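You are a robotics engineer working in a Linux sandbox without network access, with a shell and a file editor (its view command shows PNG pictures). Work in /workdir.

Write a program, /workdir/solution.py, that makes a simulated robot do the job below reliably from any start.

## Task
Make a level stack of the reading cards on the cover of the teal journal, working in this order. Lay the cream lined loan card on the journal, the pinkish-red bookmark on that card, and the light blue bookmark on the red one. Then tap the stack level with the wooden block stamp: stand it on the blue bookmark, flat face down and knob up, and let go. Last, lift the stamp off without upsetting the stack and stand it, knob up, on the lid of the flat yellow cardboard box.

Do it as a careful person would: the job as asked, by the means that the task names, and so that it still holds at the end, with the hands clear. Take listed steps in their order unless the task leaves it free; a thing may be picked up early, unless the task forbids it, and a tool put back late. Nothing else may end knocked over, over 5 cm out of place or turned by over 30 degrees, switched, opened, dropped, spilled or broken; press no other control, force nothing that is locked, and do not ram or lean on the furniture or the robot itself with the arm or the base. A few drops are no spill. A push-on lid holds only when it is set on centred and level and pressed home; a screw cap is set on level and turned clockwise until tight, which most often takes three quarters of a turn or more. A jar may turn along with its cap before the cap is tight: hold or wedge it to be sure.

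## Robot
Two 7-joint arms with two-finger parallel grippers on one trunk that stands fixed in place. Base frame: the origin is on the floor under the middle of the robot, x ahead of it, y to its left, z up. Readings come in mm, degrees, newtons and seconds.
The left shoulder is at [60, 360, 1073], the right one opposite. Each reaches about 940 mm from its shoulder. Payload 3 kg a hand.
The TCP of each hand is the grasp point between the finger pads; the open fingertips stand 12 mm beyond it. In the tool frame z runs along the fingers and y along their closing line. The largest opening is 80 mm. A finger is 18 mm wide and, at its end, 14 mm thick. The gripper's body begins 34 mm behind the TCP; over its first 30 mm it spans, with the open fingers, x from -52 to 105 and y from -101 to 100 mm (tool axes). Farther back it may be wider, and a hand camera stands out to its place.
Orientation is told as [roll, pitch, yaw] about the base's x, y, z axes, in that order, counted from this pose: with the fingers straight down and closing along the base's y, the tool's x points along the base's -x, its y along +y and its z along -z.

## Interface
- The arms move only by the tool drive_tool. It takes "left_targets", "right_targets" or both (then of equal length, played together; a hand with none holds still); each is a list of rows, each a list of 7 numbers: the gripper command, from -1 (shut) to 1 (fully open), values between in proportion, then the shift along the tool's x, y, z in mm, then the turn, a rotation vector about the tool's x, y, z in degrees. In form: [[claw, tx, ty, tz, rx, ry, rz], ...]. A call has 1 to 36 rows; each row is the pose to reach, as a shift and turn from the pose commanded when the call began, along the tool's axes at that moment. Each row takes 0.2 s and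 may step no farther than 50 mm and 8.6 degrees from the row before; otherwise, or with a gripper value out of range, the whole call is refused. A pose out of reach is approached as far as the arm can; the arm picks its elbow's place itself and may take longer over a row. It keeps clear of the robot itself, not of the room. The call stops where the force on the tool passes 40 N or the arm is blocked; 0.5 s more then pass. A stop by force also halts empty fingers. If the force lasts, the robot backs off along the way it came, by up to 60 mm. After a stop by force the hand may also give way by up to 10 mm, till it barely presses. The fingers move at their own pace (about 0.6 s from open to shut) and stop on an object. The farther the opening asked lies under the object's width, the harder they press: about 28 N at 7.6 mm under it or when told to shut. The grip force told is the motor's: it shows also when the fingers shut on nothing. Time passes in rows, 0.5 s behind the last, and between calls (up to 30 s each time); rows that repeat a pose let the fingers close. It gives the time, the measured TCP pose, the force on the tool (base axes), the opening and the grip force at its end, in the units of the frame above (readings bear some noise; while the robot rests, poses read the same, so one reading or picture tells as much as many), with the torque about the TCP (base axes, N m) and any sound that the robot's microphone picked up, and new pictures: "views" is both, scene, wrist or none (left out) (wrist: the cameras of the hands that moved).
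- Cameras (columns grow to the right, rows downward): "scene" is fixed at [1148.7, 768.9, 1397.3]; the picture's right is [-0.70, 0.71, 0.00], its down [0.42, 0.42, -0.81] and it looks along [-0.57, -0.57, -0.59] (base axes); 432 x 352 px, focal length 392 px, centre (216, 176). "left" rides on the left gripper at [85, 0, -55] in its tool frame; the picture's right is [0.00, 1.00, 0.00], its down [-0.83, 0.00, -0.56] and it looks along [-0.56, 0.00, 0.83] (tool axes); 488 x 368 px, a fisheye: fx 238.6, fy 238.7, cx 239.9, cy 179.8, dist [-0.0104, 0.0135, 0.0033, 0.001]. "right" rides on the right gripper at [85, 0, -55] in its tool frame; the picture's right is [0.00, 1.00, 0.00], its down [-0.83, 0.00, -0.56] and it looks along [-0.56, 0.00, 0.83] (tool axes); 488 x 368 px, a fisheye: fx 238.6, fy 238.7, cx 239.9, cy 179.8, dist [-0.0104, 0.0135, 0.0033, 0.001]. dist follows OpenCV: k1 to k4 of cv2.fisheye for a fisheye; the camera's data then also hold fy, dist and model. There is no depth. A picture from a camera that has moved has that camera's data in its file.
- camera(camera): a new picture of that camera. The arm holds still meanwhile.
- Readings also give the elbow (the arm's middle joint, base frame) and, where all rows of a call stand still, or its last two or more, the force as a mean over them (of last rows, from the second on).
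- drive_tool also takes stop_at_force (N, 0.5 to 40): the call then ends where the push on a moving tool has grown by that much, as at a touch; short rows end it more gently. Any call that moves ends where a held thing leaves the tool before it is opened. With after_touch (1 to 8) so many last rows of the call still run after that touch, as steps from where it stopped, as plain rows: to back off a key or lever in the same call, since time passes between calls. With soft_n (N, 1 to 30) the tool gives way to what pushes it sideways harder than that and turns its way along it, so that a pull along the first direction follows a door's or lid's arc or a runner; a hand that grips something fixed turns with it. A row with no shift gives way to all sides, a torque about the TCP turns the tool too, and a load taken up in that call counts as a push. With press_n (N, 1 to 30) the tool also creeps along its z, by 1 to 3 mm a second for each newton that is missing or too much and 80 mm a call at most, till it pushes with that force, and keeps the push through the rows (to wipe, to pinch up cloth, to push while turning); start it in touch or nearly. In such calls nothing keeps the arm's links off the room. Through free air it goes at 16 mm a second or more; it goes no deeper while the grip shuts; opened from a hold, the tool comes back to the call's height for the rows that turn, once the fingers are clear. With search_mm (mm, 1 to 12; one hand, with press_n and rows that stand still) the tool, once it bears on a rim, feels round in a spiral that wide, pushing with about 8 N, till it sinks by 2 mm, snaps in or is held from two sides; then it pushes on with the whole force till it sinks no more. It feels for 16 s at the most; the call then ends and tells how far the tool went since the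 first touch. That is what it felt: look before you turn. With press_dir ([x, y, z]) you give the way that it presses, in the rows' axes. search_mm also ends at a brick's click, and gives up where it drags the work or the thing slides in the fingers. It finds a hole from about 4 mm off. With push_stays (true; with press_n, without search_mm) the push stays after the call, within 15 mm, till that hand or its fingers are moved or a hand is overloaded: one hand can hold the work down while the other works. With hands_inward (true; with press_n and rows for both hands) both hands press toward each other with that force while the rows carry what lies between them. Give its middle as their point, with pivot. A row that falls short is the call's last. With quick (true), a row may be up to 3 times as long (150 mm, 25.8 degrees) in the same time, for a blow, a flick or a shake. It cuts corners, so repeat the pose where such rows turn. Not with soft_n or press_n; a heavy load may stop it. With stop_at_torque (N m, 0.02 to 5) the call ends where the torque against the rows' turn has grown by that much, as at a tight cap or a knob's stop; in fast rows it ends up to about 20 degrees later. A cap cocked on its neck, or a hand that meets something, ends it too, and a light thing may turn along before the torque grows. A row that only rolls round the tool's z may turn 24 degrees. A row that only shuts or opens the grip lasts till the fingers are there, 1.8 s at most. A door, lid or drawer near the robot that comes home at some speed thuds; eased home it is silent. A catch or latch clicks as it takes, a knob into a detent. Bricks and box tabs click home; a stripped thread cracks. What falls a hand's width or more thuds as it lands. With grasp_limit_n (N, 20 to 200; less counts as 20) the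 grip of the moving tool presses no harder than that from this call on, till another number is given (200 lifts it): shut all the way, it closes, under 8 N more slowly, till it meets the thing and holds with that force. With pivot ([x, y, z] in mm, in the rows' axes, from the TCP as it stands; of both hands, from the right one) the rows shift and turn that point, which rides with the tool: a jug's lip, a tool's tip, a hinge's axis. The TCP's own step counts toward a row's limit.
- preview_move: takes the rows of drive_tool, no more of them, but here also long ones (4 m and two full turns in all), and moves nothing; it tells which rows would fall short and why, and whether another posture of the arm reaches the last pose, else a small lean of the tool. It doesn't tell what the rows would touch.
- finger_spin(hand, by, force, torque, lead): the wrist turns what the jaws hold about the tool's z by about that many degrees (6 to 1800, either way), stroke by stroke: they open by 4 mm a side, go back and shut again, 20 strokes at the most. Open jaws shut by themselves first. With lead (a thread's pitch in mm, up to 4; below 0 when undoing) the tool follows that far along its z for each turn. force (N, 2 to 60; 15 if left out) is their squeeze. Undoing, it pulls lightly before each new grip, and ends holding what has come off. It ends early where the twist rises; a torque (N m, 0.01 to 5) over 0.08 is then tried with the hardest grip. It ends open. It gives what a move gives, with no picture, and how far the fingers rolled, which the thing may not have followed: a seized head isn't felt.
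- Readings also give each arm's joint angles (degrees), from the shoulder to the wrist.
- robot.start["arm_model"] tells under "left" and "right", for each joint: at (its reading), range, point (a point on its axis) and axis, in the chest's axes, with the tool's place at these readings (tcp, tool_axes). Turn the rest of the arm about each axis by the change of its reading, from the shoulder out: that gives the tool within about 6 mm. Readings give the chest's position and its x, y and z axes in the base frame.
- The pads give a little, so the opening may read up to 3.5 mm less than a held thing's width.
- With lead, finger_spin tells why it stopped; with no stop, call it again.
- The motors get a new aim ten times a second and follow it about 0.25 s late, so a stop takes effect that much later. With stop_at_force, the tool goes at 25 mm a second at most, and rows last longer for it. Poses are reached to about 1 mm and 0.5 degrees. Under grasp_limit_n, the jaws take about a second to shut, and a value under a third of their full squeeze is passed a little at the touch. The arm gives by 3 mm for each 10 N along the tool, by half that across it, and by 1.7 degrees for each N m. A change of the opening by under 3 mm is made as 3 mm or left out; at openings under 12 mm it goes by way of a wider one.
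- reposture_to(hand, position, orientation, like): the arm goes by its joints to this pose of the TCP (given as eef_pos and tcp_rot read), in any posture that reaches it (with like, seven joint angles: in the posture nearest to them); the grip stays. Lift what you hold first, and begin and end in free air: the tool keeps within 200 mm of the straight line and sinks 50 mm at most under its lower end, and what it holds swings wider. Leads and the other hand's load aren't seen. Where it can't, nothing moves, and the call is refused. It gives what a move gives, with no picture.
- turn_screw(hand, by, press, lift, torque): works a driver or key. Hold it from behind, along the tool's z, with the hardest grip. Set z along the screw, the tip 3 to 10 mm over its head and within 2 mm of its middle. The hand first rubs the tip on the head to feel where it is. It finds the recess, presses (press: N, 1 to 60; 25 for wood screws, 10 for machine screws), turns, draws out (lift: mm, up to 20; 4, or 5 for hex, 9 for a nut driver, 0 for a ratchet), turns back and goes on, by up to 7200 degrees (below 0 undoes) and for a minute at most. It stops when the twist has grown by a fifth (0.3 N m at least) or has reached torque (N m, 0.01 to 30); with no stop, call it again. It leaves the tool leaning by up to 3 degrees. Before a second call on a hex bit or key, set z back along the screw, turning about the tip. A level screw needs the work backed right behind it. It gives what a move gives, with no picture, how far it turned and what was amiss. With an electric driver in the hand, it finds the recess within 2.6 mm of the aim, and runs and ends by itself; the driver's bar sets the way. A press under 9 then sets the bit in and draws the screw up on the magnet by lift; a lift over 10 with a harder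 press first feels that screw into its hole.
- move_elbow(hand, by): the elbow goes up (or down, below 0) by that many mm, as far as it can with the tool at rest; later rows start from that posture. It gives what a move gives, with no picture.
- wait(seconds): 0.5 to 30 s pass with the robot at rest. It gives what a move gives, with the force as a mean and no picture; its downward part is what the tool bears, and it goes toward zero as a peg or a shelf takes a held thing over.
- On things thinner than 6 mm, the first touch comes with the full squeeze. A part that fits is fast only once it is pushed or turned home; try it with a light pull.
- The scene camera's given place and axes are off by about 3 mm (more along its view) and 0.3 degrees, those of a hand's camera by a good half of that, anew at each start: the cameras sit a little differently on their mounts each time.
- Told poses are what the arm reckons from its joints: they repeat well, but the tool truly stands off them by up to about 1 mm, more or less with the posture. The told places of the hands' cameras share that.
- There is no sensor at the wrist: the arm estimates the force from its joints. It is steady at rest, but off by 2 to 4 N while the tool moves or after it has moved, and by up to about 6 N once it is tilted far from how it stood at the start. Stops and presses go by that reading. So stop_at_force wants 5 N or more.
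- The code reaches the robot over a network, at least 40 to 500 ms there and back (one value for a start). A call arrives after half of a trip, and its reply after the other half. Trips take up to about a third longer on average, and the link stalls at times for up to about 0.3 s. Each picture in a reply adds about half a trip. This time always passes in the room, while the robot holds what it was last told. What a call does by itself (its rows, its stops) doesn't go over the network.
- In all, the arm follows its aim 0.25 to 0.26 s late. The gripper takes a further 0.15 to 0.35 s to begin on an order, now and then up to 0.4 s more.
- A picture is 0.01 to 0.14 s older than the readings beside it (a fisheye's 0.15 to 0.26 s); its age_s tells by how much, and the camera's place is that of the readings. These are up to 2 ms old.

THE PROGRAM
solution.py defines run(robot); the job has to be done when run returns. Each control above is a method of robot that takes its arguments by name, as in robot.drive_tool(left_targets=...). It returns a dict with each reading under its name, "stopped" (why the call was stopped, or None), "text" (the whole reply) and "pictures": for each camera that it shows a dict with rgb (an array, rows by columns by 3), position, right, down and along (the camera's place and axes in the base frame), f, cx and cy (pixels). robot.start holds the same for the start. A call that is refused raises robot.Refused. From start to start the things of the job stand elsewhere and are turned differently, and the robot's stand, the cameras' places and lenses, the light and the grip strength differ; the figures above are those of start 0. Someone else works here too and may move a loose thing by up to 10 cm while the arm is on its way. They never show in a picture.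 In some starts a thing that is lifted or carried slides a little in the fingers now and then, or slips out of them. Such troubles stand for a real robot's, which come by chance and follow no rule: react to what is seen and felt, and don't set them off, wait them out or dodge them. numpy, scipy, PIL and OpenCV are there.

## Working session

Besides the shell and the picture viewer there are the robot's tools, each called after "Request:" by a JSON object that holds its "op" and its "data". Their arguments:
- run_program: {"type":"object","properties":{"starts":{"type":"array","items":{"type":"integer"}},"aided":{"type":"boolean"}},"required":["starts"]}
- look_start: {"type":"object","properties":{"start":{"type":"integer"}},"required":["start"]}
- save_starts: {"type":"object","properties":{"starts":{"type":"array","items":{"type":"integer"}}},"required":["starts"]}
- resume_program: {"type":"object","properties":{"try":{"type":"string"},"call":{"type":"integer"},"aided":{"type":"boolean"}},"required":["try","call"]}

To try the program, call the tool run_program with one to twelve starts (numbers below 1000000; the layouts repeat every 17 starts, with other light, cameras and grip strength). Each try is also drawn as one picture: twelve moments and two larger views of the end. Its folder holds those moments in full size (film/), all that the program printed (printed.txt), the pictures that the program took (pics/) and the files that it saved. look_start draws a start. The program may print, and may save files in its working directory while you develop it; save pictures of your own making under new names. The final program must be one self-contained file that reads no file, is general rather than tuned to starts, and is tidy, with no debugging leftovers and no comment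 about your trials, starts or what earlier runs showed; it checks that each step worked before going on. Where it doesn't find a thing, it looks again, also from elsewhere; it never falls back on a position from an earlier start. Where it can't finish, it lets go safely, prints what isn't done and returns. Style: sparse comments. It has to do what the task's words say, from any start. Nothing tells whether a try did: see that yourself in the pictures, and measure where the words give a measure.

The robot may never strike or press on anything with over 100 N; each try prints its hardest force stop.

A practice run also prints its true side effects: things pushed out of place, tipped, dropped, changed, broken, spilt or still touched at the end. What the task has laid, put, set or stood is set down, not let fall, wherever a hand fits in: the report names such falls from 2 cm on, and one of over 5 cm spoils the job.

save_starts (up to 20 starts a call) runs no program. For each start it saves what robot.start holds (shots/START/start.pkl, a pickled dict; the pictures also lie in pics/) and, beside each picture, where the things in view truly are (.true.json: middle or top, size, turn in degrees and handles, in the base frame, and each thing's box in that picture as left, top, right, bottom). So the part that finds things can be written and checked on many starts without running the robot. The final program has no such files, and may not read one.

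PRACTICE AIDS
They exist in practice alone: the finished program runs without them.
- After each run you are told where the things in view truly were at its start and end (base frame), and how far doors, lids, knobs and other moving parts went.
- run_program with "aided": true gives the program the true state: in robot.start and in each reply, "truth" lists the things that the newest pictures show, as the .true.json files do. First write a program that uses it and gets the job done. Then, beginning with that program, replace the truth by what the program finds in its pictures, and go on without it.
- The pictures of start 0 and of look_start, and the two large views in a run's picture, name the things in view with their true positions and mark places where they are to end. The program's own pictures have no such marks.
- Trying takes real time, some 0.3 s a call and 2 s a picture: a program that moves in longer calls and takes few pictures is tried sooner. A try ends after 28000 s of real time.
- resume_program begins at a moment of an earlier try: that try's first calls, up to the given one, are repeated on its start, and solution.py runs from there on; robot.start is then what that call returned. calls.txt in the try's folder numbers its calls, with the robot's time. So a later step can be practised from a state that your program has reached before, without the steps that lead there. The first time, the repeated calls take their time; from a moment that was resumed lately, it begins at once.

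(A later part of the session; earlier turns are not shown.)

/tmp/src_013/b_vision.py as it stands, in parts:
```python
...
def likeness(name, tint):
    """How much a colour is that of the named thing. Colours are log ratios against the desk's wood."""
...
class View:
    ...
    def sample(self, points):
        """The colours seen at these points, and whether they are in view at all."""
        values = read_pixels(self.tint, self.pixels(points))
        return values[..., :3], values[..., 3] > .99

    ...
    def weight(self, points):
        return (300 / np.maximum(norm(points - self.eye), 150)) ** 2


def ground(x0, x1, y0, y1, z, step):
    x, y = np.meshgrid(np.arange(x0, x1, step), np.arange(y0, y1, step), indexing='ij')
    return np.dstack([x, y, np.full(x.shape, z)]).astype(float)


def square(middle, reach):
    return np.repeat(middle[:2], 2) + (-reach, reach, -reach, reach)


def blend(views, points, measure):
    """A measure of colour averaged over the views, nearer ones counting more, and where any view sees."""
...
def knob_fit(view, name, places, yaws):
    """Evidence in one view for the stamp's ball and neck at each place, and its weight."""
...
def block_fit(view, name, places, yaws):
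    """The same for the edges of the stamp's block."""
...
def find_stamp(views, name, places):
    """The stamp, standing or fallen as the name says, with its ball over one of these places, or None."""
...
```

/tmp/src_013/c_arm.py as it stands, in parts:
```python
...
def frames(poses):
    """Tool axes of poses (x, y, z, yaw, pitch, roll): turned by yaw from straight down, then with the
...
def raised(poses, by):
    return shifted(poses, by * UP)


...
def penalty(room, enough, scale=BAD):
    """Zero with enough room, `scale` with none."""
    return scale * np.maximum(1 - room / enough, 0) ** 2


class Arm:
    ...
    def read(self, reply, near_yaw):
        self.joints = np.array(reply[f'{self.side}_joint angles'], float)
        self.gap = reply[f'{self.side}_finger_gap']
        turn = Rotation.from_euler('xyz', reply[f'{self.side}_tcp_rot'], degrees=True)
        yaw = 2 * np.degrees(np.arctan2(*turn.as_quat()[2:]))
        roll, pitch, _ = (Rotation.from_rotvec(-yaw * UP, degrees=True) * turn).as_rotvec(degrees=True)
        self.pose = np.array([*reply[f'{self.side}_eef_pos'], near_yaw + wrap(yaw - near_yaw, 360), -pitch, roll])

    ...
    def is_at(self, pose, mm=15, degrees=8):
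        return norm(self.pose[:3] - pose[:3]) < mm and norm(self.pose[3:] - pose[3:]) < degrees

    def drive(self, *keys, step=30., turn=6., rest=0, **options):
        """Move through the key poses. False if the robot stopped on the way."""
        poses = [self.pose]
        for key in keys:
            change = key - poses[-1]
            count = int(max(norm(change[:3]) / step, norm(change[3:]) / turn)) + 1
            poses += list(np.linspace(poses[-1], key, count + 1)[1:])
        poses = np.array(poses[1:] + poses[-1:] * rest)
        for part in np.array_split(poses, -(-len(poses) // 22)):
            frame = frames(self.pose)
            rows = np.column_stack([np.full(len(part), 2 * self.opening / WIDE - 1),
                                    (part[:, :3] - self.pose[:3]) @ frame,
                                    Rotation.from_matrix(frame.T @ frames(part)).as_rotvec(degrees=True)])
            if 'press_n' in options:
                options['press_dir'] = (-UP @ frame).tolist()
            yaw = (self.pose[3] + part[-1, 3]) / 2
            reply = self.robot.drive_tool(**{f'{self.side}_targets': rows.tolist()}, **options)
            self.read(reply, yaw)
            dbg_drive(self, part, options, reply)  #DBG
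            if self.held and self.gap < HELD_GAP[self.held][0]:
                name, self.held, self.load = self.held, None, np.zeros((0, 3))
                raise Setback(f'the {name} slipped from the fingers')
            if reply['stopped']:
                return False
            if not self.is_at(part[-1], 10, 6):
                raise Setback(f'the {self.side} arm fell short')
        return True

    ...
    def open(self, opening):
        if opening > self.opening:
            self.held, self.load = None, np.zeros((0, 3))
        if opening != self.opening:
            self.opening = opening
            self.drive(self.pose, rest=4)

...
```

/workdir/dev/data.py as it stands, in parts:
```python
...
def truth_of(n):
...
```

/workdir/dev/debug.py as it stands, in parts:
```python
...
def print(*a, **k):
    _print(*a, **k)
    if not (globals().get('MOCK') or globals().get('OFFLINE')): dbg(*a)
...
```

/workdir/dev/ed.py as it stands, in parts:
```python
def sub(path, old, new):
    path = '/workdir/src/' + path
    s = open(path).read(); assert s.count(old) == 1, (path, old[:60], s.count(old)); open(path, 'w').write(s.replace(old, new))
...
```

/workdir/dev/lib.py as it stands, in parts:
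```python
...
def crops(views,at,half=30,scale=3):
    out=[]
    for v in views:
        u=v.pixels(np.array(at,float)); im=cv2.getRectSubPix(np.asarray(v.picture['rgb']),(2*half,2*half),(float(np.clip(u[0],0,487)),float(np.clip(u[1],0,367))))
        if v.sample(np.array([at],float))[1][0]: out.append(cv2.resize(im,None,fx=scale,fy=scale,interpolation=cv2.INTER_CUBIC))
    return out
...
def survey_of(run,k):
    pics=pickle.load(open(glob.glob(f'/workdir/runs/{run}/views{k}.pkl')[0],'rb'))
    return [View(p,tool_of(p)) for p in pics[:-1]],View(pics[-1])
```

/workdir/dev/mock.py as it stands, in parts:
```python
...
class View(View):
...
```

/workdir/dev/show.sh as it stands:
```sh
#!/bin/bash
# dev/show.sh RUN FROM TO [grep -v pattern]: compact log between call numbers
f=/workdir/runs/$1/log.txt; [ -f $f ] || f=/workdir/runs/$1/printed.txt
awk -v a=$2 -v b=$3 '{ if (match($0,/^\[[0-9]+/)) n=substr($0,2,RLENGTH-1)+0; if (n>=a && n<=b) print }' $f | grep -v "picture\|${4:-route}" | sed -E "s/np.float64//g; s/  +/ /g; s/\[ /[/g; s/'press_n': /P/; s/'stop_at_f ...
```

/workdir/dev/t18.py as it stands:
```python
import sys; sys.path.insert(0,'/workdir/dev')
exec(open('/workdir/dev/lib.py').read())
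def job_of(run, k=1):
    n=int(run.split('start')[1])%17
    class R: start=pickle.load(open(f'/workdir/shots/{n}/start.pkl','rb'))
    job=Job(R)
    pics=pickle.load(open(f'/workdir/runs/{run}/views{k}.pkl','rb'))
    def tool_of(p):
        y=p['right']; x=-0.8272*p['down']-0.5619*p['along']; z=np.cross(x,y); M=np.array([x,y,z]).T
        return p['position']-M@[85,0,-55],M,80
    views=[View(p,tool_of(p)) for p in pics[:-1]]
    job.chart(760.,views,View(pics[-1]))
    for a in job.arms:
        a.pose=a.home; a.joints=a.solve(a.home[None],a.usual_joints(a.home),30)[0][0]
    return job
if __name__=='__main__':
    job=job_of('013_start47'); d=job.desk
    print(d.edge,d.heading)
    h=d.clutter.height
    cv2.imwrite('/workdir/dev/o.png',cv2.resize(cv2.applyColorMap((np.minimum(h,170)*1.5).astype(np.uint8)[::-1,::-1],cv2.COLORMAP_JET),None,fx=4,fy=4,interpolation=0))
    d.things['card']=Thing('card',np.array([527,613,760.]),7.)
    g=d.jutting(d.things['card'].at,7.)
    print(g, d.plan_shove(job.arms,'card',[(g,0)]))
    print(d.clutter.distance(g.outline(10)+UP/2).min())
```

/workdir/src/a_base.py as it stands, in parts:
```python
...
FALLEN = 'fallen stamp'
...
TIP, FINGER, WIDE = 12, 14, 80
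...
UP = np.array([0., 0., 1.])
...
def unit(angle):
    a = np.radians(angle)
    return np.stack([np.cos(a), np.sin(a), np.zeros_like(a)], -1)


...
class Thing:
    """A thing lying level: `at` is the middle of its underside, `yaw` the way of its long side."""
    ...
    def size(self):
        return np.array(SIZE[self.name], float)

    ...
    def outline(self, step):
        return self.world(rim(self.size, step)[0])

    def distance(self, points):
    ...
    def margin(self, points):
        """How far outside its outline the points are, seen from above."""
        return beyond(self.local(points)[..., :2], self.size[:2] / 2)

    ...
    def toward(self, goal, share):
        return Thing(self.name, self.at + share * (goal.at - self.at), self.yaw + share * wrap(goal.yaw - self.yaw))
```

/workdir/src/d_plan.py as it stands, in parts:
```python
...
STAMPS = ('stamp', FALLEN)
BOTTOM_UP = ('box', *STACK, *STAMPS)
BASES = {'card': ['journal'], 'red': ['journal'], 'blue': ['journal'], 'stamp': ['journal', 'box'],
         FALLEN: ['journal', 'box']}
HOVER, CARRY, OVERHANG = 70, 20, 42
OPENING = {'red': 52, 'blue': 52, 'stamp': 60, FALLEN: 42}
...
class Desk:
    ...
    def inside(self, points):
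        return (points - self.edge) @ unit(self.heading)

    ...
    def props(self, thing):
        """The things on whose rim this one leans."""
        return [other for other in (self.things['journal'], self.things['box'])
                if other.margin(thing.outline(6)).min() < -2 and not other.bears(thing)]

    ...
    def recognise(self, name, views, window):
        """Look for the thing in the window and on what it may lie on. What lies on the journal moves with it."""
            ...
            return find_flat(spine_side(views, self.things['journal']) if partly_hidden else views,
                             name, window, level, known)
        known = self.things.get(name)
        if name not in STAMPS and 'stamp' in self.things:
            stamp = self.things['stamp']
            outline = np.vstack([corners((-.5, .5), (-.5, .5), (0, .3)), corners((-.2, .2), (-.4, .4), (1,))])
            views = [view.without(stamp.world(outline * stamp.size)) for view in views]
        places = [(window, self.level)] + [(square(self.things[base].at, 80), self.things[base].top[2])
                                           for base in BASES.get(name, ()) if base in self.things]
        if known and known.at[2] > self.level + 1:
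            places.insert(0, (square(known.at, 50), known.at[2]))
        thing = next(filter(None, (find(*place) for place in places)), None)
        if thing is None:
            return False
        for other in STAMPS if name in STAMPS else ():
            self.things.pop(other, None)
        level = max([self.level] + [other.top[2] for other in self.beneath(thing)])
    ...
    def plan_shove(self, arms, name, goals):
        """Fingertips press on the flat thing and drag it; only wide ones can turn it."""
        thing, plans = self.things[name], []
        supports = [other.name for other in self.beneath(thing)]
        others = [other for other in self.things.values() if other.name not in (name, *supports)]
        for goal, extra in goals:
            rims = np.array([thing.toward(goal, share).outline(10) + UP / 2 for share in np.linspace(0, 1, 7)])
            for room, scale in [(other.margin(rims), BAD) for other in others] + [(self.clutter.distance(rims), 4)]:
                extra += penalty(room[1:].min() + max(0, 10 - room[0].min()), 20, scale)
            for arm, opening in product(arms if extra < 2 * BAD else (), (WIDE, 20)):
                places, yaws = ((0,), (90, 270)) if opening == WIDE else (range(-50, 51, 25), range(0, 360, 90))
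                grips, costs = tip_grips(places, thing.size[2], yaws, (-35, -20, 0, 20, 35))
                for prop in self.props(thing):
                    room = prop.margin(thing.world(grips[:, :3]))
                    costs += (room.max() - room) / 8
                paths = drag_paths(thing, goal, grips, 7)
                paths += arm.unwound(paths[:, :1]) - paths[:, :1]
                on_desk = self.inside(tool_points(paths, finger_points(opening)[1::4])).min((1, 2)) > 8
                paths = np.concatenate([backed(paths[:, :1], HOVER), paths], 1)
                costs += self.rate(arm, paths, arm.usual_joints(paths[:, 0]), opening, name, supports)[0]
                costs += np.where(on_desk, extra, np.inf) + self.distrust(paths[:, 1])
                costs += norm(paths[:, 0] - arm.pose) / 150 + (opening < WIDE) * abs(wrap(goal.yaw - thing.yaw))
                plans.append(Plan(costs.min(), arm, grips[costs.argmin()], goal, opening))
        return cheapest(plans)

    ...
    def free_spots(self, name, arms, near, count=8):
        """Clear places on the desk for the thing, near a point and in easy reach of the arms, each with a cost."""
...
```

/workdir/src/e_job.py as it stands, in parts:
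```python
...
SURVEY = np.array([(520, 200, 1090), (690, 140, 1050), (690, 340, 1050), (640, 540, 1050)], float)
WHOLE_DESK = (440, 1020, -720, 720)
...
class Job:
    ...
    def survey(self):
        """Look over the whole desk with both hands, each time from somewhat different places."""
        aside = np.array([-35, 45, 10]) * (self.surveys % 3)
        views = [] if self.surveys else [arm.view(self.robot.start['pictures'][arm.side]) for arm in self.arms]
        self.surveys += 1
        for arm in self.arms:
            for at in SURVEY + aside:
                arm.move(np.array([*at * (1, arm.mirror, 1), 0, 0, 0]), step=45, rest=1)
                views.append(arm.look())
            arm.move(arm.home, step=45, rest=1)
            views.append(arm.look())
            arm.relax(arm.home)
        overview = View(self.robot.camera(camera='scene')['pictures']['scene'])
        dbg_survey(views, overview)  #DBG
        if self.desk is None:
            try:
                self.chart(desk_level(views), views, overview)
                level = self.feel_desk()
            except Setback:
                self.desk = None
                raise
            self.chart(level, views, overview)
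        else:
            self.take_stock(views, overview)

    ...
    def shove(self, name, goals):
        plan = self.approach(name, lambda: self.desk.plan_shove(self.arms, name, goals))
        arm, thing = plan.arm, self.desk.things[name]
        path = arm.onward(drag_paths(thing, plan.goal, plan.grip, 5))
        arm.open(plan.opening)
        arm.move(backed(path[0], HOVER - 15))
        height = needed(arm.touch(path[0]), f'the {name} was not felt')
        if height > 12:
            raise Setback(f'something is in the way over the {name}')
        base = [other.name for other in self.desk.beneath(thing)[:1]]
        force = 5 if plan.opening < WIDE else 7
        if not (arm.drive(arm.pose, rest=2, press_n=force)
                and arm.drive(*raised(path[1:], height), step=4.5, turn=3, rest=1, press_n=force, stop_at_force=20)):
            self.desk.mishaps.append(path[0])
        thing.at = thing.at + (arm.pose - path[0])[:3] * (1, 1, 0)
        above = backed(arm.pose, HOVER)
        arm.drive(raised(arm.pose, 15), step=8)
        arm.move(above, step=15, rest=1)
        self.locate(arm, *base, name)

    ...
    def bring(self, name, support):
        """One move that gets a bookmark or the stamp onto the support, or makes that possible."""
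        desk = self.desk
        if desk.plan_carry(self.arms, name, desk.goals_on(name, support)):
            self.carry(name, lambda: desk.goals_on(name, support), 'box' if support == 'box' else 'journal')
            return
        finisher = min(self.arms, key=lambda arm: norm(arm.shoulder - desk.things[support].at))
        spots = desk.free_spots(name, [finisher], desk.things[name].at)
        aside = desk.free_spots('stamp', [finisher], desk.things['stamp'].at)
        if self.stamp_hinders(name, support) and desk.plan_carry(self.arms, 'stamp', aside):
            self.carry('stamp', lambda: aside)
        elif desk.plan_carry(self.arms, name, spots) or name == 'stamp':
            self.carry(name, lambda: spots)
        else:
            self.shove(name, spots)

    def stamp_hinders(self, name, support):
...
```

```bash
cd /workdir; cat > dev/story.py <<'E'
import sys,re,glob
for f in sorted(glob.glob(f'/workdir/runs/{sys.argv[1]}/log.txt')):
    print('==',f.split('/')[-2]); last={}; prev=''
    for l in open(f):
        l=re.sub(r'\s+',' ',l).replace('[ ','[')
        m=re.search(r"TRUTH (\w+) (\{.*\})",l)
        if m:
            t=eval(m[2]); key=(t['name'],tuple(t['centre']),t['yaw'])
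            if key not in last and (t['tilt']>0 or m[1]=='after') and 'journal' not in t['name']: print('   T',m[1],t['name'][-6:],t['centre'],t['yaw'],'tilt',t['tilt'])
            last[key]=1
        elif '] plan' in l:
            k=' '.join(l.split()[2:5])
            if k!=prev: print(l[:110])
            prev=k
        elif 'Setback' in l or 'EXPERIMENT' in l or 'cycle' in l: print(l[:100]); prev=''
        elif 'stop_at' in l: prev=''
E
python3 dev/story.py '014_*' | sed 's/\.0\b//g; s/\. / /g'
```

```text
== 014_start10
[26 49s] plan red left 8.8 [-20 0 12 180 0 0.] 52 [688 117 778.] 181 
   T dropped okmark [686, 114, 773] -179 tilt 10
[62 122s] plan red left 10.7 [0 0 15 90 0 0.] 20 [707 14 760.] 179 
   T after okmark [714, -16, 761] 177 tilt 0
[74 159s] plan red left 2.1 [0 0 12 0 0 0.] 52 [617 174 777.] 239 
[84 182s] Setback the red slipped from the fingers 
[110 224s] plan red left 8.5 [0 0 12 180 0 0.] 52 [617 174 777.] 239 
   T after okmark [615, 172, 779] -122 tilt 0
[129 265s] cycle 0 red done 1 False 
[129 265s] plan stamp left 4 [0 0 60 0 15 0.] 60 [824 104 760.] 13 
   T dropped  stamp [633, -19, 774] 31 tilt 92
[179 367s] plan fallen stamp right 8.8 [26 0 17 0 -38 0.] 42 [620 4 780.] 182 
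   T after  stamp [618, -26, 796] 6 tilt 0
[198 428s] cycle 1 stamp done 0 False 
[198 428s] plan red left 9 [-20 0 12 180 0 0.] 52 [702 194 778.] 149 
   T dropped okmark [701, 195, 778] 149 tilt 14
[236 512s] plan red left 9 [50 0 15 90 0 0.] 20 [776 232 760.] 324 
[244 542s] Setback the left arm fell short 
[269 582s] plan red left 11.1 [40 0 12 0 0 0.] 52 [617 173 777.] 59 
   T after okmark [617, 175, 779] -122 tilt 0
[287 624s] cycle 2 red done 1 False 
== 014_start11
[26 42s] plan red left 6.8 [40 0 12 180 0 0.] 52 [633 325 778.] 149 
   T dropped okmark [634, 329, 774] -32 tilt 11
[62 102s] plan red left 16 [25 0 15 270 0 0.] 20 [727 489 760.] 137 
   T after okmark [652, 374, 771] -76 tilt 7
[73 126s] plan red left 5.5 [0 0 15 90 0 0.] 80 [724 549 760.] 108 
   T after okmark [713, 496, 761] -68 tilt 0
[90 165s] plan red left 3.1 [0 0 12 180 0 0.] 52 [644 246 778.] 15 
   T after okmark [644, 246, 779] -164 tilt 0
[108 195s] cycle 0 red done 1 False 
[108 195s] plan stamp left 2.2 [0 0 60 135 0 0.] 60 [761 134 760.] 56 
   T dropped  stamp [696, 93, 774] -103 tilt 92
[158 272s] plan fallen stamp left 5.1 [26 0 17 0 -38 0.] 42 [672 98 780.] 317 
   T after  stamp [660, 65, 796] -43 tilt 0
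[178 323s] cycle 1 stamp done 0 False 
[178 323s] plan red left 4.7 [-40 0 12 0 0 0.] 52 [731 198 778.] 209 
   T dropped okmark [735, 194, 770] 34 tilt 30
[217 388s] plan red left 9.7 [40 0 12 0 0 0.] 52 [644 244 778.] 196 
[225 411s] Setback the fingers missed the red 
[250 446s] Setback not found: red 
[250 446s] cycle 2 red done 0 False 
== 014_start12
[26 49s] plan red left 16.8 [43 0 14 0 -15 0.] 52 [598 143 778.] 93 
[62 122s] plan red left 6.9 [0 0 15 270 0 0.] 80 [621 297 760.] 266 
   T after okmark [621, 283, 761] 88 tilt 0
[74 157s] plan red left 2.2 [0 0 12 180 0 0.] 52 [697 102 777.] 163 
   T after okmark [695, 103, 779] 163 tilt 0
[92 192s] cycle 0 red done 1 False 
[92 192s] plan stamp left 4.3 [0 0 60 225 15 0.] 60 [838 324 760.] 119 
   T dropped  stamp [731, 254, 774] -47 tilt 92
[141 283s] plan fallen stamp left 8.2 [26 0 17 0 -38 0.] 42 [713 236 780.] 344 
   T after  stamp [740, 259, 796] -3 tilt 0
[160 339s] cycle 1 stamp done 0 False 
[160 339s] plan red left 5 [-20 0 12 180 0 0.] 52 [690 12 778.] 40 
   T dropped okmark [690, 9, 773] 40 tilt 10
[198 410s] plan red right 8 [50 0 15 180 0 0.] 20 [659 -66 760.] 221 
   T after okmark [676, -21, 770] 44 tilt 7
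[209 441s] plan red right 3.2 [0 0 12 180 0 0.] 52 [696 102 777.] 163 
   T after okmark [695, 101, 779] -18 tilt 0
[227 474s] cycle 2 red done 1 False 
== 014_start15
[26 40s] plan red left 5.3 [0 0 12 180 0 0.] 52 [635 284 778.] 88 
   T dropped okmark [635, 281, 774] -90 tilt 10
[62 102s] Setback there is no way to handle the red 
[83 133s] Setback there is no way to handle the red 
[83 133s] cycle 0 red done 0 False 
== 014_start3
[26 40s] plan red right 15.8 [-40 0 12 0 0 0.] 52 [692 42 778.] 304 
   T dropped okmark [693, 45, 776] -56 tilt 13
[66 113s] Setback not found: stamp 
[87 150s] plan red left 8 [50 0 15 270 0 0.] 20 [724 165 760.] 98 
   T after okmark [716, 128, 761] -86 tilt 0
[98 176s] plan red left 3.5 [0 0 12 180 0 0.] 52 [679 -45 778.] 82 
   T after okmark [678, -44, 779] -98 tilt 0
[116 206s] cycle 0 red done 1 False 
[116 206s] plan stamp left 10 [0 0 60 0 15 0.] 60 [871 280 760.] 30 
   T dropped  stamp [695, 214, 774] 179 tilt 92
[167 292s] plan fallen stamp left 7.6 [26 0 17 0 -38 0.] 42 [696 238 780.] 28 
   T after  stamp [608, 207, 796] -5 tilt 0
[186 349s] cycle 1 stamp done 0 False 
[186 349s] plan red left 22.7 [-37 -0 14 180 15 0.] 52 [712 39 778.] 186 
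   T dropped okmark [707, 46, 767] -8 tilt 16
[223 408s] Setback there is no way to handle the red 
[244 435s] Setback there is no way to handle the red 
[244 435s] cycle 2 red done 0 False 
== 014_start6
[26 42s] plan red right 10.6 [-40 0 12 0 0 0.] 52 [723 -2 778.] 135 
[64 110s] plan red left 12.8 [-40 0 12 180 0 0.] 52 [784 81 778.] 1 
   T after okmark [802, 90, 779] 2 tilt 0
[86 154s] plan red left 2 [-20 0 12 180 0 0.] 52 [785 89 778.] 2 
   T after okmark [783, 90, 779] 2 tilt 0
[103 177s] cycle 0 red done 1 False 
[103 177s] plan stamp left 11.1 [0 0 60 30 -40 0.] 60 [936 160 760.] 142 
   T dropped  stamp [625, 225, 774] 164 tilt 92
[153 259s] plan fallen stamp left 7.8 [26 0 17 0 -45 0.] 42 [630 246 780.] 43 
   T after  stamp [605, 207, 796] -88 tilt 0
[173 319s] cycle 1 stamp done 0 False 
[173 319s] plan red left 16.4 [-43 0 14 180 -15 0.] 52 [774 6 778.] 31 
   T dropped okmark [774, 5, 773] 27 tilt 14
[210 383s] plan red right 8.8 [-50 0 15 0 0 0.] 20 [705 -85 760.] 25 
   T after okmark [770, -9, 770] 23 tilt 12
[226 426s] plan red right 4.8 [-50 0 15 0 0 0.] 20 [705 -85 760.] 23 
   T after okmark [762, -20, 761] 22 tilt 0
[241 451s] plan red right 7.2 [-43 0 14 0 15 0.] 52 [783 84 778.] 0 
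   T after okmark [785, 91, 779] 2 tilt 0
[260 480s] cycle 2 red done 1 False 
== 014_start7
[26 43s] plan red left 12.6 [-17 -0 14 180 15 0.] 52 [687 111 778.] 91 
[36 69s] EXPERIMENT the fingers missed the red 
[62 104s] plan stamp left 9.6 [0 0 60 315 15 0.] 60 [802 86 760.] 44 
[69 126s] EXPERIMENT the stamp slipped from the fingers 
[94 159s] plan red left 10.1 [-20 0 12 180 0 0.] 52 [657 83 778.] 59 
   T dropped okmark [656, 82, 773] 58 tilt 10
   T dropped  stamp [755, 226, 774] 45 tilt 92
[131 231s] plan fallen stamp left 16.8 [24 0 15 35 0 0.] 42 [783 154 760.] 135 
   T after  stamp [786, 155, 774] 46 tilt 92
[148 279s] plan fallen stamp left 6.2 [26 0 17 0 -38 0.] 42 [769 173 780.] 376 
   T after  stamp [749, 453, 796] -165 tilt 0
[166 320s] plan red left 7.1 [-50 0 15 270 0 0.] 20 [724 63 760.] 57 
   T after okmark [679, 76, 761] 60 tilt 0
[177 344s] plan red left 3.2 [-20 0 12 0 0 0.] 52 [630 190 777.] 81 
   T after okmark [634, 195, 779] 83 tilt 0
[195 375s] cycle 2 red done 1 False 
== 014_start8
[26 50s] plan red left 14.6 [40 0 12 180 0 0.] 52 [735 121 778.] 253 
   T dropped okmark [735, 122, 777] 72 tilt 13
[63 129s] plan red left 10.1 [-50 0 15 270 0 0.] 20 [698 -4 760.] 65 
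[72 160s] Setback the left arm fell short 
[98 202s] plan red left 8.1 [0 0 12 180 0 0.] 52 [659 181 778.] 184 
   T after okmark [660, 180, 779] 4 tilt 0
[117 244s] cycle 0 red done 1 False 
[117 244s] plan stamp left 3.2 [0 0 60 90 -15 0.] 60 [813 91 760.] 77 
[139 291s] EXPERIMENT the left arm fell short 
[172 349s] plan red left 24.4 [-43 0 14 0 15 0.] 52 [579 187 778.] 293 
   T dropped okmark [575, 182, 775] -72 tilt 23
[208 428s] Setback there is no way to handle the red 
[229 466s] Setback there is no way to handle the red 
[229 466s] cycle 2 red done 0 False 
```

```bash
cd /workdir && ls runs/014_start{3,8,11,15}/views*; cat > dev/t19.py <<'E'
exec(open('/workdir/dev/t18.py').read().split("if __name__")[0])
dbg=lambda *a:None
for run,k in (('014_start3',5),('014_start8',5),('014_start15',2),('014_start11',4),('013_start45',3)):
    job=job_of(run,k); d=job.desk; t=d.things['red']; j=d.things['journal']
    print(run,t,'margin',j.margin(t.at).round(1),j.margin(t.outline(6)).min().round(1),'inside',d.inside(t.at).round())
    goals=[g for g in d.free_spots('red',[],t.at,40) if g[0].yaw==t.yaw]
    print([((g.at-t.at)[:2].round().tolist(),round(c,1)) for g,c in goals])
    print(d.plan_shove(job.arms,'red',goals))
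E
OMP_NUM_THREADS=1 python3 dev/t19.py | sed 's/np.float64//g' | cut -c1-400; grep -E '\] stamp' runs/014_start3/log.txt | head -12; dev/show.sh 014_start8 135 140; dev/show.sh 014_start6 210 226 'route\|flat'
```

```text
runs/014_start11/views1.pkl
runs/014_start11/views2.pkl
runs/014_start11/views3.pkl
runs/014_start11/views4.pkl
runs/014_start11/views5.pkl
runs/014_start15/views1.pkl
runs/014_start15/views2.pkl
runs/014_start15/views3.pkl
runs/014_start3/views1.pkl
runs/014_start3/views2.pkl
runs/014_start3/views3.pkl
runs/014_start3/views4.pkl
runs/014_start3/views5.pkl
runs/014_start3/views6.pkl
runs/014_start8/views1.pkl
runs/014_start8/views2.pkl
runs/014_start8/views3.pkl
runs/014_start8/views4.pkl
runs/014_start8/views5.pkl
runs/014_start8/views6.pkl
014_start3 Thing(name='red', at=array([707.5170702 ,  44.42833323, 760.        ]), yaw=(172.312904241917)) margin 20.9 1.0 inside 175.0
[([-19.0, 64.0], (0.4)), ([11.0, 61.0], (0.4)), ([-49.0, 67.0], (0.6)), ([68.0, 25.0], (1.2)), ([-79.0, 70.0], (1.2)), ([38.0, 28.0], (1.2)), ([41.0, 58.0], (1.2)), ([8.0, 31.0], (1.4)), ([71.0, 55.0], (1.5)), ([-22.0, 34.0], (1.6)), ([-52.0, 37.0], (1.9)), ([14.0, 91.0], (2.5)), ([102.0, 384.0], (2.7)), ([-82.0, 40.0], (2.8))]
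Plan(cost=(6.428893716934315), arm=<__main__.Arm object at 0x7f8692d2c830>, grip=array([ 0.,  0., 15., 90.,  0.,  0.]), goal=Thing(name='red', at=array([688.46054361, 108.18566788, 760.        ]), yaw=(172.312904241917)), opening=20)
014_start8 Thing(name='red', at=array([575.2980121 , 180.06972898, 760.        ]), yaw=(107.50125255082962)) margin 10.3 -17.5 inside 52.0
[([165.0, 265.0], (2.1)), ([195.0, 265.0], (2.2)), ([166.0, 295.0], (2.3)), ([77.0, 328.0], (2.3)), ([107.0, 327.0], (2.3)), ([136.0, 296.0], (2.3)), ([137.0, 326.0], (2.4)), ([196.0, 295.0], (2.4)), ([47.0, 358.0], (2.4)), ([166.0, 325.0], (2.4)), ([77.0, 358.0], (2.4)), ([164.0, 235.0], (2.5)), ([107.0, 357.0], (2.5))]
None
014_start15 Thing(name='red', at=array([634.53092023, 280.27057386, 760.        ]), yaw=(92.36911168271067)) margin 30.0 -40.6 inside 117.0
[([33.0, -268.0], (1.8)), ([3.0, -271.0], (1.8)), ([63.0, -265.0], (1.8)), ([-26.0, -275.0], (1.8)), ([93.0, -261.0], (1.9)), ([123.0, -258.0], (1.9)), ([37.0, -298.0], (2.0)), ([7.0, -301.0], (2.0)), ([66.0, -294.0], (2.0)), ([-23.0, -305.0], (2.0)), ([96.0, -291.0], (2.0)), ([-87.0, 262.0], (2.1))]
None
014_start11 Thing(name='red', at=array([736.88557402, 195.93623843, 760.        ]), yaw=(33.60966429889455)) margin 15.7 -1.5 inside 237.0
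[([-98.0, 199.0], (1.6)), ([-40.0, 232.0], (1.7)), ([-11.0, 263.0], (1.9)), ([-68.0, 200.0], (2.1)), ([-41.0, -309.0], (2.1)), ([-156.0, 166.0], (2.1)), ([-14.0, 323.0], (2.2)), ([-71.0, -311.0], (2.3)), ([-16.0, 353.0], (2.4)), ([-100.0, -342.0], (2.4)), ([-13.0, 293.0], (2.4)), ([-70.0, -341.0], (2.5)), ([5.0, -36.0], (2.6)), ([-128.0, -374.0], (2.8)), ([-70.0, 230.0], (2.8)), ([-126.0, 167.0], 
Plan(cost=(7.415084978045624), arm=<__main__.Arm object at 0x7f86931a6250>, grip=array([  0.,   0.,  15., 270.,   0.,   0.]), goal=Thing(name='red', at=array([741.3899034 , 159.71209392, 760.        ]), yaw=(33.60966429889455)), opening=80)
[21 19s] stamp 0.53 [870. 280. 762.  29.]
[26 40s] stamp 0.54 [871.5 280.  760.   28. ]
[66 113s] stamp 0.25 [864. 278. 760.  30.]
[66 113s] stamp 0.13 [743.3 -65.3 777.5  89. ]
[66 113s] stamp 0.13 [ 691.9 -421.3  782.   121. ]
[87 150s] stamp 0.45 [871. 280. 760.  30.]
[120 214s] stamp 0.7 [873.  281.5 760.   28. ]
[133 236s] stamp 0.68 [697.1 197.3 760.   -4. ]
[167 292s] stamp 0.2 [508. 188. 760. 150.]
[167 292s] stamp 0.14 [736.5 -87.1 777.5  88. ]
[167 292s] stamp 0.15 [ 689.  -414.3  782.   122. ]
[186 349s] stamp 0.73 [606.  202.9 760.  174. ]
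[135] l 1 [669.6 -2.5 876 -181.2 0 0.2] gap 59.8 F [3 0 0] q [-3 51 44 86 -39 59 -130] 
[136] l 12 {S6} [669.3 -3.2 819 -180.7 0.1 -0.5] gap 59.8 F [0 1 1] q [0 56 40 84 -42 55 -128] 
[137] l 5 [669.3 -3.1 819.1 -180.7 0.1 -0.5] gap 23.9 F [1 1 1] q [0 56 40 84 -42 55 -128] 
[138] l 4 [669.4 -3.5 844.8 -180.7 0.1 -0.5] gap 23.9 F [0 0 0] q [-1 54 42 85 -40 57 -129] 
[139] l 13 [668 -3.1 828.7 -180.7 29.2 -0.4] gap 23.9 F [3 -1 0] q [17 82 42 25 -27 104 -146] 
[139] EXPERIMENT the left arm fell short
[140] l 20 [638.3 -1.8 840.5 -91.8 0.2 0 ] gap 23.9 F [1 0 1] q [9 44 27 95 -25 48 -46] 
[210] stamp 0.54 [604 204 760.2 92 ]
[210] plan red right 8.8 [-50 0 15 0 0 0] 20 [705 -85 760] 25
[211] r 12 [590.5 -270.6 940.5 14.1 -0.4 -0.2] gap 59.6 F [-1 -2 1] q [-10 9 20 128 -5 44 -1] 
[212] r 11 [733 -26.9 846.7 24.9 0.3 0.3] gap 59.6 F [0 -2 1] q [13 54 19 73 -18 56 10] 
[213] r 5 [732.9 -27 846.6 24.9 0.3 0.3] gap 19.6 F [0 -2 1] q [13 54 19 73 -18 56 10] 
[214] plan red right 5.5 [-50 0 15 0 0 0] 20 [705 -85 760] 25
[215] r 1 [727.8 -16.6 831 26.4 0.1 -0.4] gap 19.6 F [-1 0 1] q [14 55 19 72 -19 56 10] 
[216] r 10 {S6} [727.8 -15.9 780.4 26.4 -0.1 0.1] gap 19.8 F [1 -1 3] q [15 61 18 70 -20 53 10] 
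[217] r 8 {S5} [727.9 -16.1 780.3 26.4 -0.1 0.1] gap 19.6 F [0 -3 2] q [15 61 18 70 -19 53 10] T4
[218] r 3 {P5} [727.8 -16.1 780.2 26.4 0.1 0.1] gap 19.6 F [0 -2 4] q [15 61 18 70 -20 52 10] 
[219] r 15 {P5, S20} [691.9 -64 772.1 25.5 0.3 0 ] gap 19.6 F [5 3 6] q [10 52 17 89 -20 43 11] 
[220] r 14 {P5, S20} [659.6 -105.1 772.3 24.5 -0 0 ] gap 19.8 F [4 1 7] q [7 45 17 101 -20 37 11] 
[221] r 2 [657.6 -107.1 783.1 24.5 -0.5 -0.1] gap 19.6 F [2 -1 0] q [6 43 17 102 -20 38 11] 
[222] r 5 [659.2 -104.9 842.8 24.5 0.3 0.1] gap 19.6 F [0 0 -1] q [5 37 20 104 -17 42 9] 
[224] r 7 [629.7 -104.8 922 24.5 0.3 0.1] gap 19.6 F [0 0 1] q [3 25 23 110 -13 47 8] 
[226] r 7 [659.2 -104.7 842.9 24.5 0.1 0.1] gap 19.6 F [2 -2 1] q [6 37 19 104 -17 42 9] 
[226] TRUTH after {'name': 'hand-bound journal', 'centre': [784, 87, 769], 'yaw': 92, 'tilt': 0, 'foot_top_z': [760, 777]}
[226] TRUTH after {'name': 'wooden bookmark', 'centre': [770, -9, 770], 'yaw': 23, 'tilt': 12, 'foot_top_z': [760, 781]}
[226] TRUTH after {'name': 'wooden bookmark', 'centre': [613, -189, 761], 'yaw': 178, 'tilt': 0, 'foot_top_z': [760, 763]}
[226] TRUTH after {'name': 'rubber stamp', 'centre': [605, 207, 796], 'yaw': -88, 'tilt': 0, 'foot_top_z': [760, 833]}
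[226] TRUTH after {'name': 'book plate box', 'centre': [753, -336, 771], 'yaw': -12, 'tilt': 0, 'foot_top_z': [760, 782]}
[226] plan red right 4.8 [-50 0 15 0 0 0] 20 [705 -85 760] 23Traceback (most recent call last):
  File "/workdir/dev/t19.py", line 4, in <module>
    job=job_of(run,k); d=job.desk; t=d.things['red']; j=d.things['journal']
  File "<string>", line 12, in job_of
  File "/workdir/src/e_job.py", line 102, in chart
    self.take_stock(views, overview)
    ~~~~~~~~~~~~~~~^^^^^^^^^^^^^^^^^
  File "/workdir/src/e_job.py", line 111, in take_stock
    raise Setback(f'not found: {", ".join(missing)}')
Setback: not found: card
```

```bash
cd /workdir && cat > dev/t20.py <<'E'
exec(open('/workdir/dev/t18.py').read().split("if __name__")[0])
_d=dbg; dbg=lambda *a:_d(*a) if a[0] in STAMPS else None
job=job_of('014_start3',1); d=job.desk
V,S=survey_of('014_start3',2)
at=np.array([[871,281,760.]])
print(d.clutter.distance(at+60*UP))
for h in (60,21): print(h,blend(V,at+h*UP,lambda t:likeness('stamp',t))[0],[(v.sample(at+h*UP)[0][0].round(2),v.weight(at).round(2)) for v in V if v.sample(at+h*UP)[1][0]])
for v in V:
    if v.sample(at)[1][0]: print(v.eye.round(),knob_fit(v,'stamp',at,np.array([29.])),block_fit(v,'stamp',at,np.array([29.])))
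find_stamp(V,'stamp',ground(*square(at[0],30),760.,3).reshape(-1,3))
Image.fromarray(np.hstack(crops(V,at[0]+30*UP,40,3))).save('dev/o.png')
E
OMP_NUM_THREADS=1 python3 dev/t20.py | sed 's/array//g; s/, dtype=float32//g'| cut -c1-400
```

```text
[0 0s] stamp 0.53 [871.5 280.  760.   28. ]
[61.191788]
60 [1.] [(([-0.12,  0.02,  0.07]), ([0.24])), (([-0.02,  0.01,  0.05]), ([0.4])), (([-0.02,  0.01,  0.05]), ([0.39])), (([ 0.02, -0.01,  0.04]), ([0.26])), (([-0.4 ,  0.06,  0.18]), ([0.14])), (([-0.36,  0.07,  0.18]), ([0.21])), (([-0.45,  0.05,  0.21]), ([0.14])), (([-0.5 ,  0.09,  0.24]), ([0.08]))]
21 [1.] [(([-0.66,  0.09,  0.28]), ([0.24])), (([-0.5 ,  0.07,  0.29]), ([0.4])), (([-0.44,  0.06,  0.27]), ([0.39])), (([-0.68,  0.06,  0.42]), ([0.26])), (([-0.96,  0.13,  0.55]), ([0.14])), (([-0.91,  0.12,  0.56]), ([0.21])), (([-0.69,  0.11,  0.35]), ([0.14])), (([-0.75,  0.09,  0.3 ]), ([0.08]))]
[ 399.  244. 1156.] (([0.565227]), ([0.26731302])) (([0.26026144]), ([0.23647374]))
[ 569.  185. 1116.] (([0.69628726]), ([0.47893633])) (([0.49647295]), ([0.39643312]))
[ 570.  385. 1116.] (([0.59696117]), ([0.47570717])) (([0.56627153]), ([0.3942181]))
[ 519.  585. 1116.] (([0.58312061]), ([0.29644094])) (([0.47131086]), ([0.26259448]))
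[ 400. -245. 1154.] (([0.08594514]), ([0.14731821])) (([0.47370024]), ([0.13747543]))
[ 569. -187. 1115.] (([0.38326653]), ([0.22687146])) (([0.52444598]), ([0.20657533]))
[ 570. -386. 1114.] (([0.32478827]), ([0.144564])) (([0.44603421]), ([0.13605655]))
[ 334. -572. 1113.] (([0.20840312]), ([0.])) (([0.36694044]), ([0.0789278]))
[0 0s] stamp 0.5 [871.  280.5 760.   29. ]
```

View /workdir/dev/o.png

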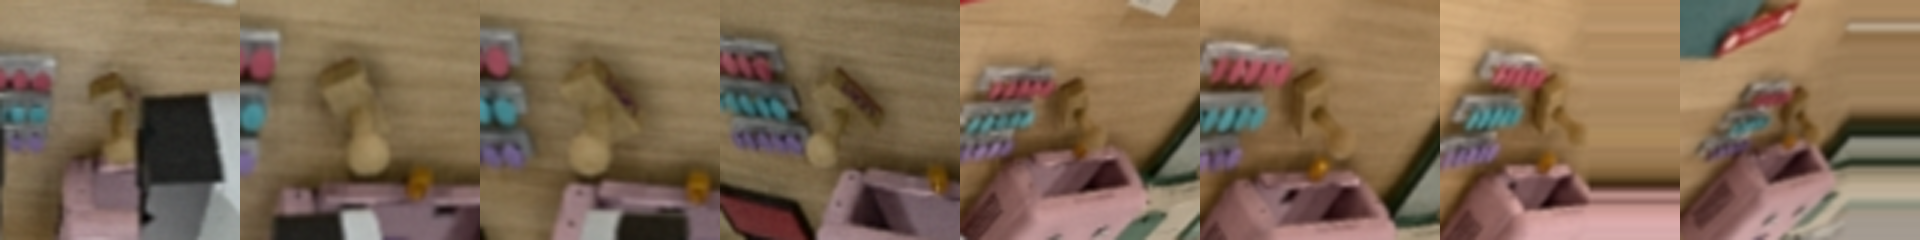

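```bash
cd /workdir && cat > dev/t20.py <<'E'
exec(open('/workdir/dev/t18.py').read().split("if __name__")[0])
_d=dbg; dbg=lambda *a:_d(*a) if a[0] in STAMPS else None
job=job_of('014_start3',1); d=job.desk
V,S=survey_of('014_start3',2)
d.recognise('stamp',V,WHOLE_DESK)
print(d.clutter.distance(ground(850,900,281,282,820,5)).round().T)
E
OMP_NUM_THREADS=1 python3 dev/t20.py; dev/show.sh 014_start3 44 66 'route\|flat' | cut -c1-120 | head -20
```

```text
[0 0s] stamp 0.53 [871.5 280.  760.   28. ]
[0 0s] stamp 0.5 [871.  280.5 760.   29. ]
[[57. 58. 59. 60. 62. 59. 54. 49. 44. 40.]]
[44] r 13 [533.2 -277.1 990.8 -25.2 0 0.2] gap 59.9 F [2 -2 -1] q [31 -6 -21 138 -3 48 37] 
[45] r 12 [419.8 -569.9 1061 -0 0.1 -0.1] gap 59.9 F [-1 -2 0] q [17 -31 -44 142 -24 63 -11] 
[45] right reposture [419.9 -570.1 1060.1 0.1 0.2 0 ] [-30 -22 -1 144 -0 58 -30] like [-30 -22 0 143 -0 59 -30] None
[46] l 9 [485 244.3 1099.7 0 -0 0 ] gap 20.3 F [0 1 1] q [-2 -21 16 135 6 65 10] 
[48] l 6 [654.9 185.4 1059.7 0 -0.1 0 ] gap 20.3 F [1 0 0] q [0 14 18 103 -5 64 19] 
[50] l 6 [655.1 385.2 1060.4 0 -0 -0.1] gap 20.3 F [0 0 0] q [-12 9 10 109 -2 62 -1] 
[52] l 6 [605.1 585.4 1060.5 0 -0 0 ] gap 20.3 F [0 -1 1] q [-23 8 1 110 0 62 -22] 
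[54] l 6 [419.9 569.8 1059.9 0 -0 0 ] gap 20.3 F [0 0 0] q [-29 -22 -1 144 0 58 -30] 
[56] r 9 [485.6 -244.2 1099.7 -0.1 -0.1 -0.1] gap 59.9 F [1 -2 0] q [-14 -22 26 135 10 65 7] 
[58] r 6 [655 -185.6 1059.4 -0.1 -0.2 -0.1] gap 59.9 F [1 -3 -1] q [-11 15 30 103 -8 64 22] 
[60] r 6 [655.8 -385.3 1059.5 -0 -0.1 0.1] gap 59.9 F [2 -2 -2] q [-23 10 22 109 -4 62 0] 
[62] r 6 [604.9 -584.7 1059.8 -0 -0.1 0.1] gap 59.9 F [2 -4 0] q [-34 8 12 110 -2 62 -21] 
[64] r 6 [420.3 -570.3 1058.8 0 0.3 0 ] gap 59.9 F [2 -5 -1] q [-41 -22 10 144 4 58 -34] 
[66] stamp 0.25 [864 278 760 30]
[66] stamp 0.13 [743.3 -65.3 777.5 89 ]
[66] stamp 0.13 [691.9 -421.3 782 121 ]
[66] fallen stamp 0.21 [802 -514 760 251]
[66] fallen stamp 0.09 [742.3 -43.8 777.5 101 ]
[66] fallen stamp 0.14 [705.4 -506.8 782 169 ]
[66] Setback not found: stamp
```

```bash
cd /workdir && cat > dev/t20.py <<'E'
exec(open('/workdir/dev/t18.py').read().split("if __name__")[0])
_d=dbg; dbg=lambda *a:_d(*a) if a[0] in STAMPS else None
job=job_of('014_start3',1); d=job.desk
pics=pickle.load(open('/workdir/runs/014_start3/views2.pkl','rb'))[:-1]
d.recognise('stamp',[View(p,tool_of(p,20 if p['position'][1]>0 else 60)) for p in pics],WHOLE_DESK)
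E
OMP_NUM_THREADS=1 python3 dev/t20.py; grep -n "props\|free_spots" src/*.py
```

```text
[0 0s] stamp 0.53 [871.5 280.  760.   28. ]
[0 0s] stamp 0.21 [548.5  76.5 760.   83. ]
[0 0s] stamp 0.13 [743.9 -64.1 777.5  90. ]
[0 0s] stamp 0.13 [ 692.1 -420.9  782.   122. ]
src/d_plan.py:104:    def props(self, thing):
src/d_plan.py:241:                for prop in self.props(thing):
src/d_plan.py:318:    def free_spots(self, name, arms, near, count=8):
src/e_job.py:117:        spot = needed(next(iter(desk.free_spots('stamp', [arm], near)), None), 'the desk has no clear place')[0]
src/e_job.py:244:        spots = desk.free_spots(name, [finisher], desk.things[name].at)
src/e_job.py:245:        aside = desk.free_spots('stamp', [finisher], desk.things['stamp'].at)
src/e_job.py:272:            spots = [(spot, cost + there.cost) for spot, cost in desk.free_spots(FALLEN, [], fallen.at, 12)
src/e_job.py:284:        spots = desk.free_spots('stamp', [arm], plan.goal.at, 20)
src/e_job.py:386:        if name != 'stamp' and desk.props(thing):
src/e_job.py:387:            self.shove(name, [goal for goal in desk.free_spots(name, [], thing.at, 40) if goal[0].yaw == thing.yaw])
src/e_job.py:396:            spots = self.desk.free_spots(arm.held, [arm], arm.pose[:3])
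```

```bash
cd /workdir && cat > /tmp/e.py <<'E'
import sys; sys.path.insert(0,'dev')
from ed import *
sub('e_job.py', """        for arm in self.arms:
            for at in SURVEY + aside:
""", """        for arm in self.arms:
            arm.open(WIDE)
            for at in SURVEY + aside:
""")
sub('d_plan.py', """        \"\"\"The things on whose rim this one leans.\"\"\"""", """        \"\"\"The things on whose rim this one may be leaning.\"\"\"""")
sub('d_plan.py', "other.margin(thing.outline(6)).min() < -2", "other.margin(thing.outline(6)).min() < 4")
sub('d_plan.py', """BASES = {'card': ['journal'], 'red': ['journal'], 'blue': ['journal'], 'stamp': ['journal', 'box'],
         FALLEN: ['journal', 'box']}
""", """BASES = ('journal', 'box')
""")
sub('d_plan.py', "for base in BASES.get(name, ()) if base in self.things]", "for base in BASES if base in self.things and name not in BASES]")
sub('d_plan.py', "for other in (self.things['journal'], self.things['box'])\n", "for other in map(self.things.get, BASES)\n")
sub('d_plan.py', """                places, yaws = ((0,), (90, 270)) if opening == WIDE else (range(-50, 51, 25), range(0, 360, 90))
""", """                places = (0,) if opening == WIDE else range(-50, 51, 25)
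                yaws = (0, 90, 180, 270) if opening + 2 * FINGER < thing.size[1] else (90, 270)
""")
s=open('src/d_plan.py').read()
s+='''
    def nudges(self, name, count=12):
        """Places close by that give the flat thing more room, each with a cost."""
        thing, goals = self.things[name], []
        for reach, way in product((30, 55, 85, 120, 160), range(0, 360, 20)):
            goal = Thing(name, thing.at + reach * unit(way), thing.yaw)
            rims = np.array([thing.toward(goal, share).outline(10) for share in (0, .3, .6, 1)])
            room = np.min([other.margin(rims).min(1) for other in self.things.values() if other is not thing], 0)
            if self.inside(goal.at) > 22 and room.min() > min(room[0], 8) - 3:
                loose = self.clutter.distance(rims[-1] + UP).min()
                goals.append((goal, reach / 60 + penalty(min(room[-1], loose), 35, 5) + penalty(self.inside(goal.at), 60)))
        return sorted(goals, key=lambda goal: goal[1])[:count]
'''
open('src/d_plan.py','w').write(s)
sub('e_job.py', """        if name != 'stamp' and desk.props(thing):
            self.shove(name, [goal for goal in desk.free_spots(name, [], thing.at, 40) if goal[0].yaw == thing.yaw])
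""", """        if name != 'stamp' and desk.props(thing) and desk.plan_shove(self.arms, name, desk.nudges(name)):
            self.shove(name, desk.nudges(name))
""")
sub('e_job.py', """            self.shove(name, spots)
""", """            self.shove(name, spots + [(goal, cost + self.moves) for goal, cost in desk.nudges(name)])
""")
sub('e_job.py', """        force = 5 if plan.opening < WIDE else 7
""", """        force, step = 5 if plan.opening < WIDE else 7, 2 if self.desk.props(thing) else 4.5
""")
sub('e_job.py', "arm.drive(*raised(path[1:], height), step=4.5, turn=3,", "arm.drive(*path[1:], step=step, turn=3,")
sub('c_arm.py', """            frame = frames(self.pose)
            rows =""", """            frame = frames(self.pose)
            if pressing:
                part[:, 2], options['press_dir'] = self.pose[2], (-UP @ frame).tolist()
            rows =""")
sub('c_arm.py', """            if 'press_n' in options:
                options['press_dir'] = (-UP @ frame).tolist()
""", "")
sub('c_arm.py', "        poses = [self.pose]\n", "        poses, pressing = [self.pose], 'press_n' in options\n")
sub('c_arm.py', "if not self.is_at(part[-1], 10, 6):", "if not self.is_at(part[-1], 30 if pressing else 10, 6):")
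E
python3 /tmp/e.py; cat > dev/t19.py <<'E'
exec(open('/workdir/dev/t18.py').read().split("if __name__")[0])
dbg=lambda *a:None
for run,k in (('014_start3',5),('014_start8',5),('014_start15',2),('014_start11',4),('014_start11',2),('014_start12',4),('014_start6',4),('014_start10',2),('014_start8',2)):
    job=job_of(run,k); d=job.desk; t=d.things['red']; j=d.things['journal']
    goals=d.nudges('red'); p=d.plan_shove(job.arms,'red',goals)
    print(run,t.at.round(),round(t.yaw),'margin',j.margin(t.at).round(1),j.margin(t.outline(6)).min().round(1),len(goals),p and (round(p.cost,1),p.grip,p.opening,(p.goal.at-t.at).round(),j.margin(p.goal.outline(6)).min().round(),d.inside(p.goal.at).round()))
for n in range(17):
    T={k:Thing(k,np.array([*v[0],760.]),v[1]) for k,v in truth_of(n).items()}
    print(n,min(round(T[b].margin(T[a].outline(6)).min()) for a in ('card','red','blue') for b in BASES),end='; ')
E
OMP_NUM_THREADS=1 python3 dev/t19.py | sed 's/np.float64//g; s/array//g' | cut -c1-300
```

```text
014_start3 [708.  44. 760.] 172 margin 20.9 1.0 12 ((8.1), ([ 0.,  0., 15., 90.,  0.,  0.]), 20, ([10., 54.,  0.]), (56.0), (179.0))
014_start8 [575. 180. 760.] 108 margin 10.3 -17.5 12 ((17.0), ([ 50.,   0.,  15., 270.,   0.,   0.]), 20, ([-10., -54.,   0.]), (3.0), (44.0))
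014_start15 [635. 280. 760.] 92 margin 30.0 -40.6 12 ((8.3), ([ 50.,   0.,  15., 270.,   0.,   0.]), 20, ([-65.,  55.,   0.]), (14.0), (59.0))
014_start11 [737. 196. 760.] 34 margin 15.7 -1.5 12 ((6.2), ([  0.,   0.,  15., 270.,   0.,   0.]), 80, ([ 23., -19.,   0.]), (26.0), (259.0))
014_start11 [644. 350. 760.] 137 margin 44.4 -22.9 12 ((8.0), ([ 50.,   0.,  15., 270.,   0.,   0.]), 20, ([42., 35.,  0.]), (19.0), (193.0))
014_start12 [695.   1. 760.] 41 margin 41.2 -25.2 12 ((8.3), ([-50.,   0.,  15., 270.,   0.,   0.]), 20, ([-10., -54.,   0.]), (29.0), (146.0))
014_start6 [777.  -5. 760.] 25 margin 32.4 -12.1 12 ((8.7), ([-50.,   0.,  15., 270.,   0.,   0.]), 20, ([-10., -54.,   0.]), (42.0), (214.0))
014_start10 [692. 108. 760.] -1 margin 42.2 -25.9 12 ((11.2), ([  0.,   0.,  15., 270.,   0.,   0.]), 20, ([ 15., -84.,   0.]), (39.0), (151.0))
014_start8 [742. 121. 760.] 65 margin 10.5 -6.1 12 ((10.6), ([-50.,   0.,  15., 270.,   0.,   0.]), 20, ([ -21., -118.,    0.]), (58.0), (202.0))
0 33; 1 44; 2 69; 3 11; 4 19; 5 88; 6 50; 7 20; 8 70; 9 15; 10 68; 11 99; 12 91; 13 49; 14 18; 15 20; 16 15; 
```

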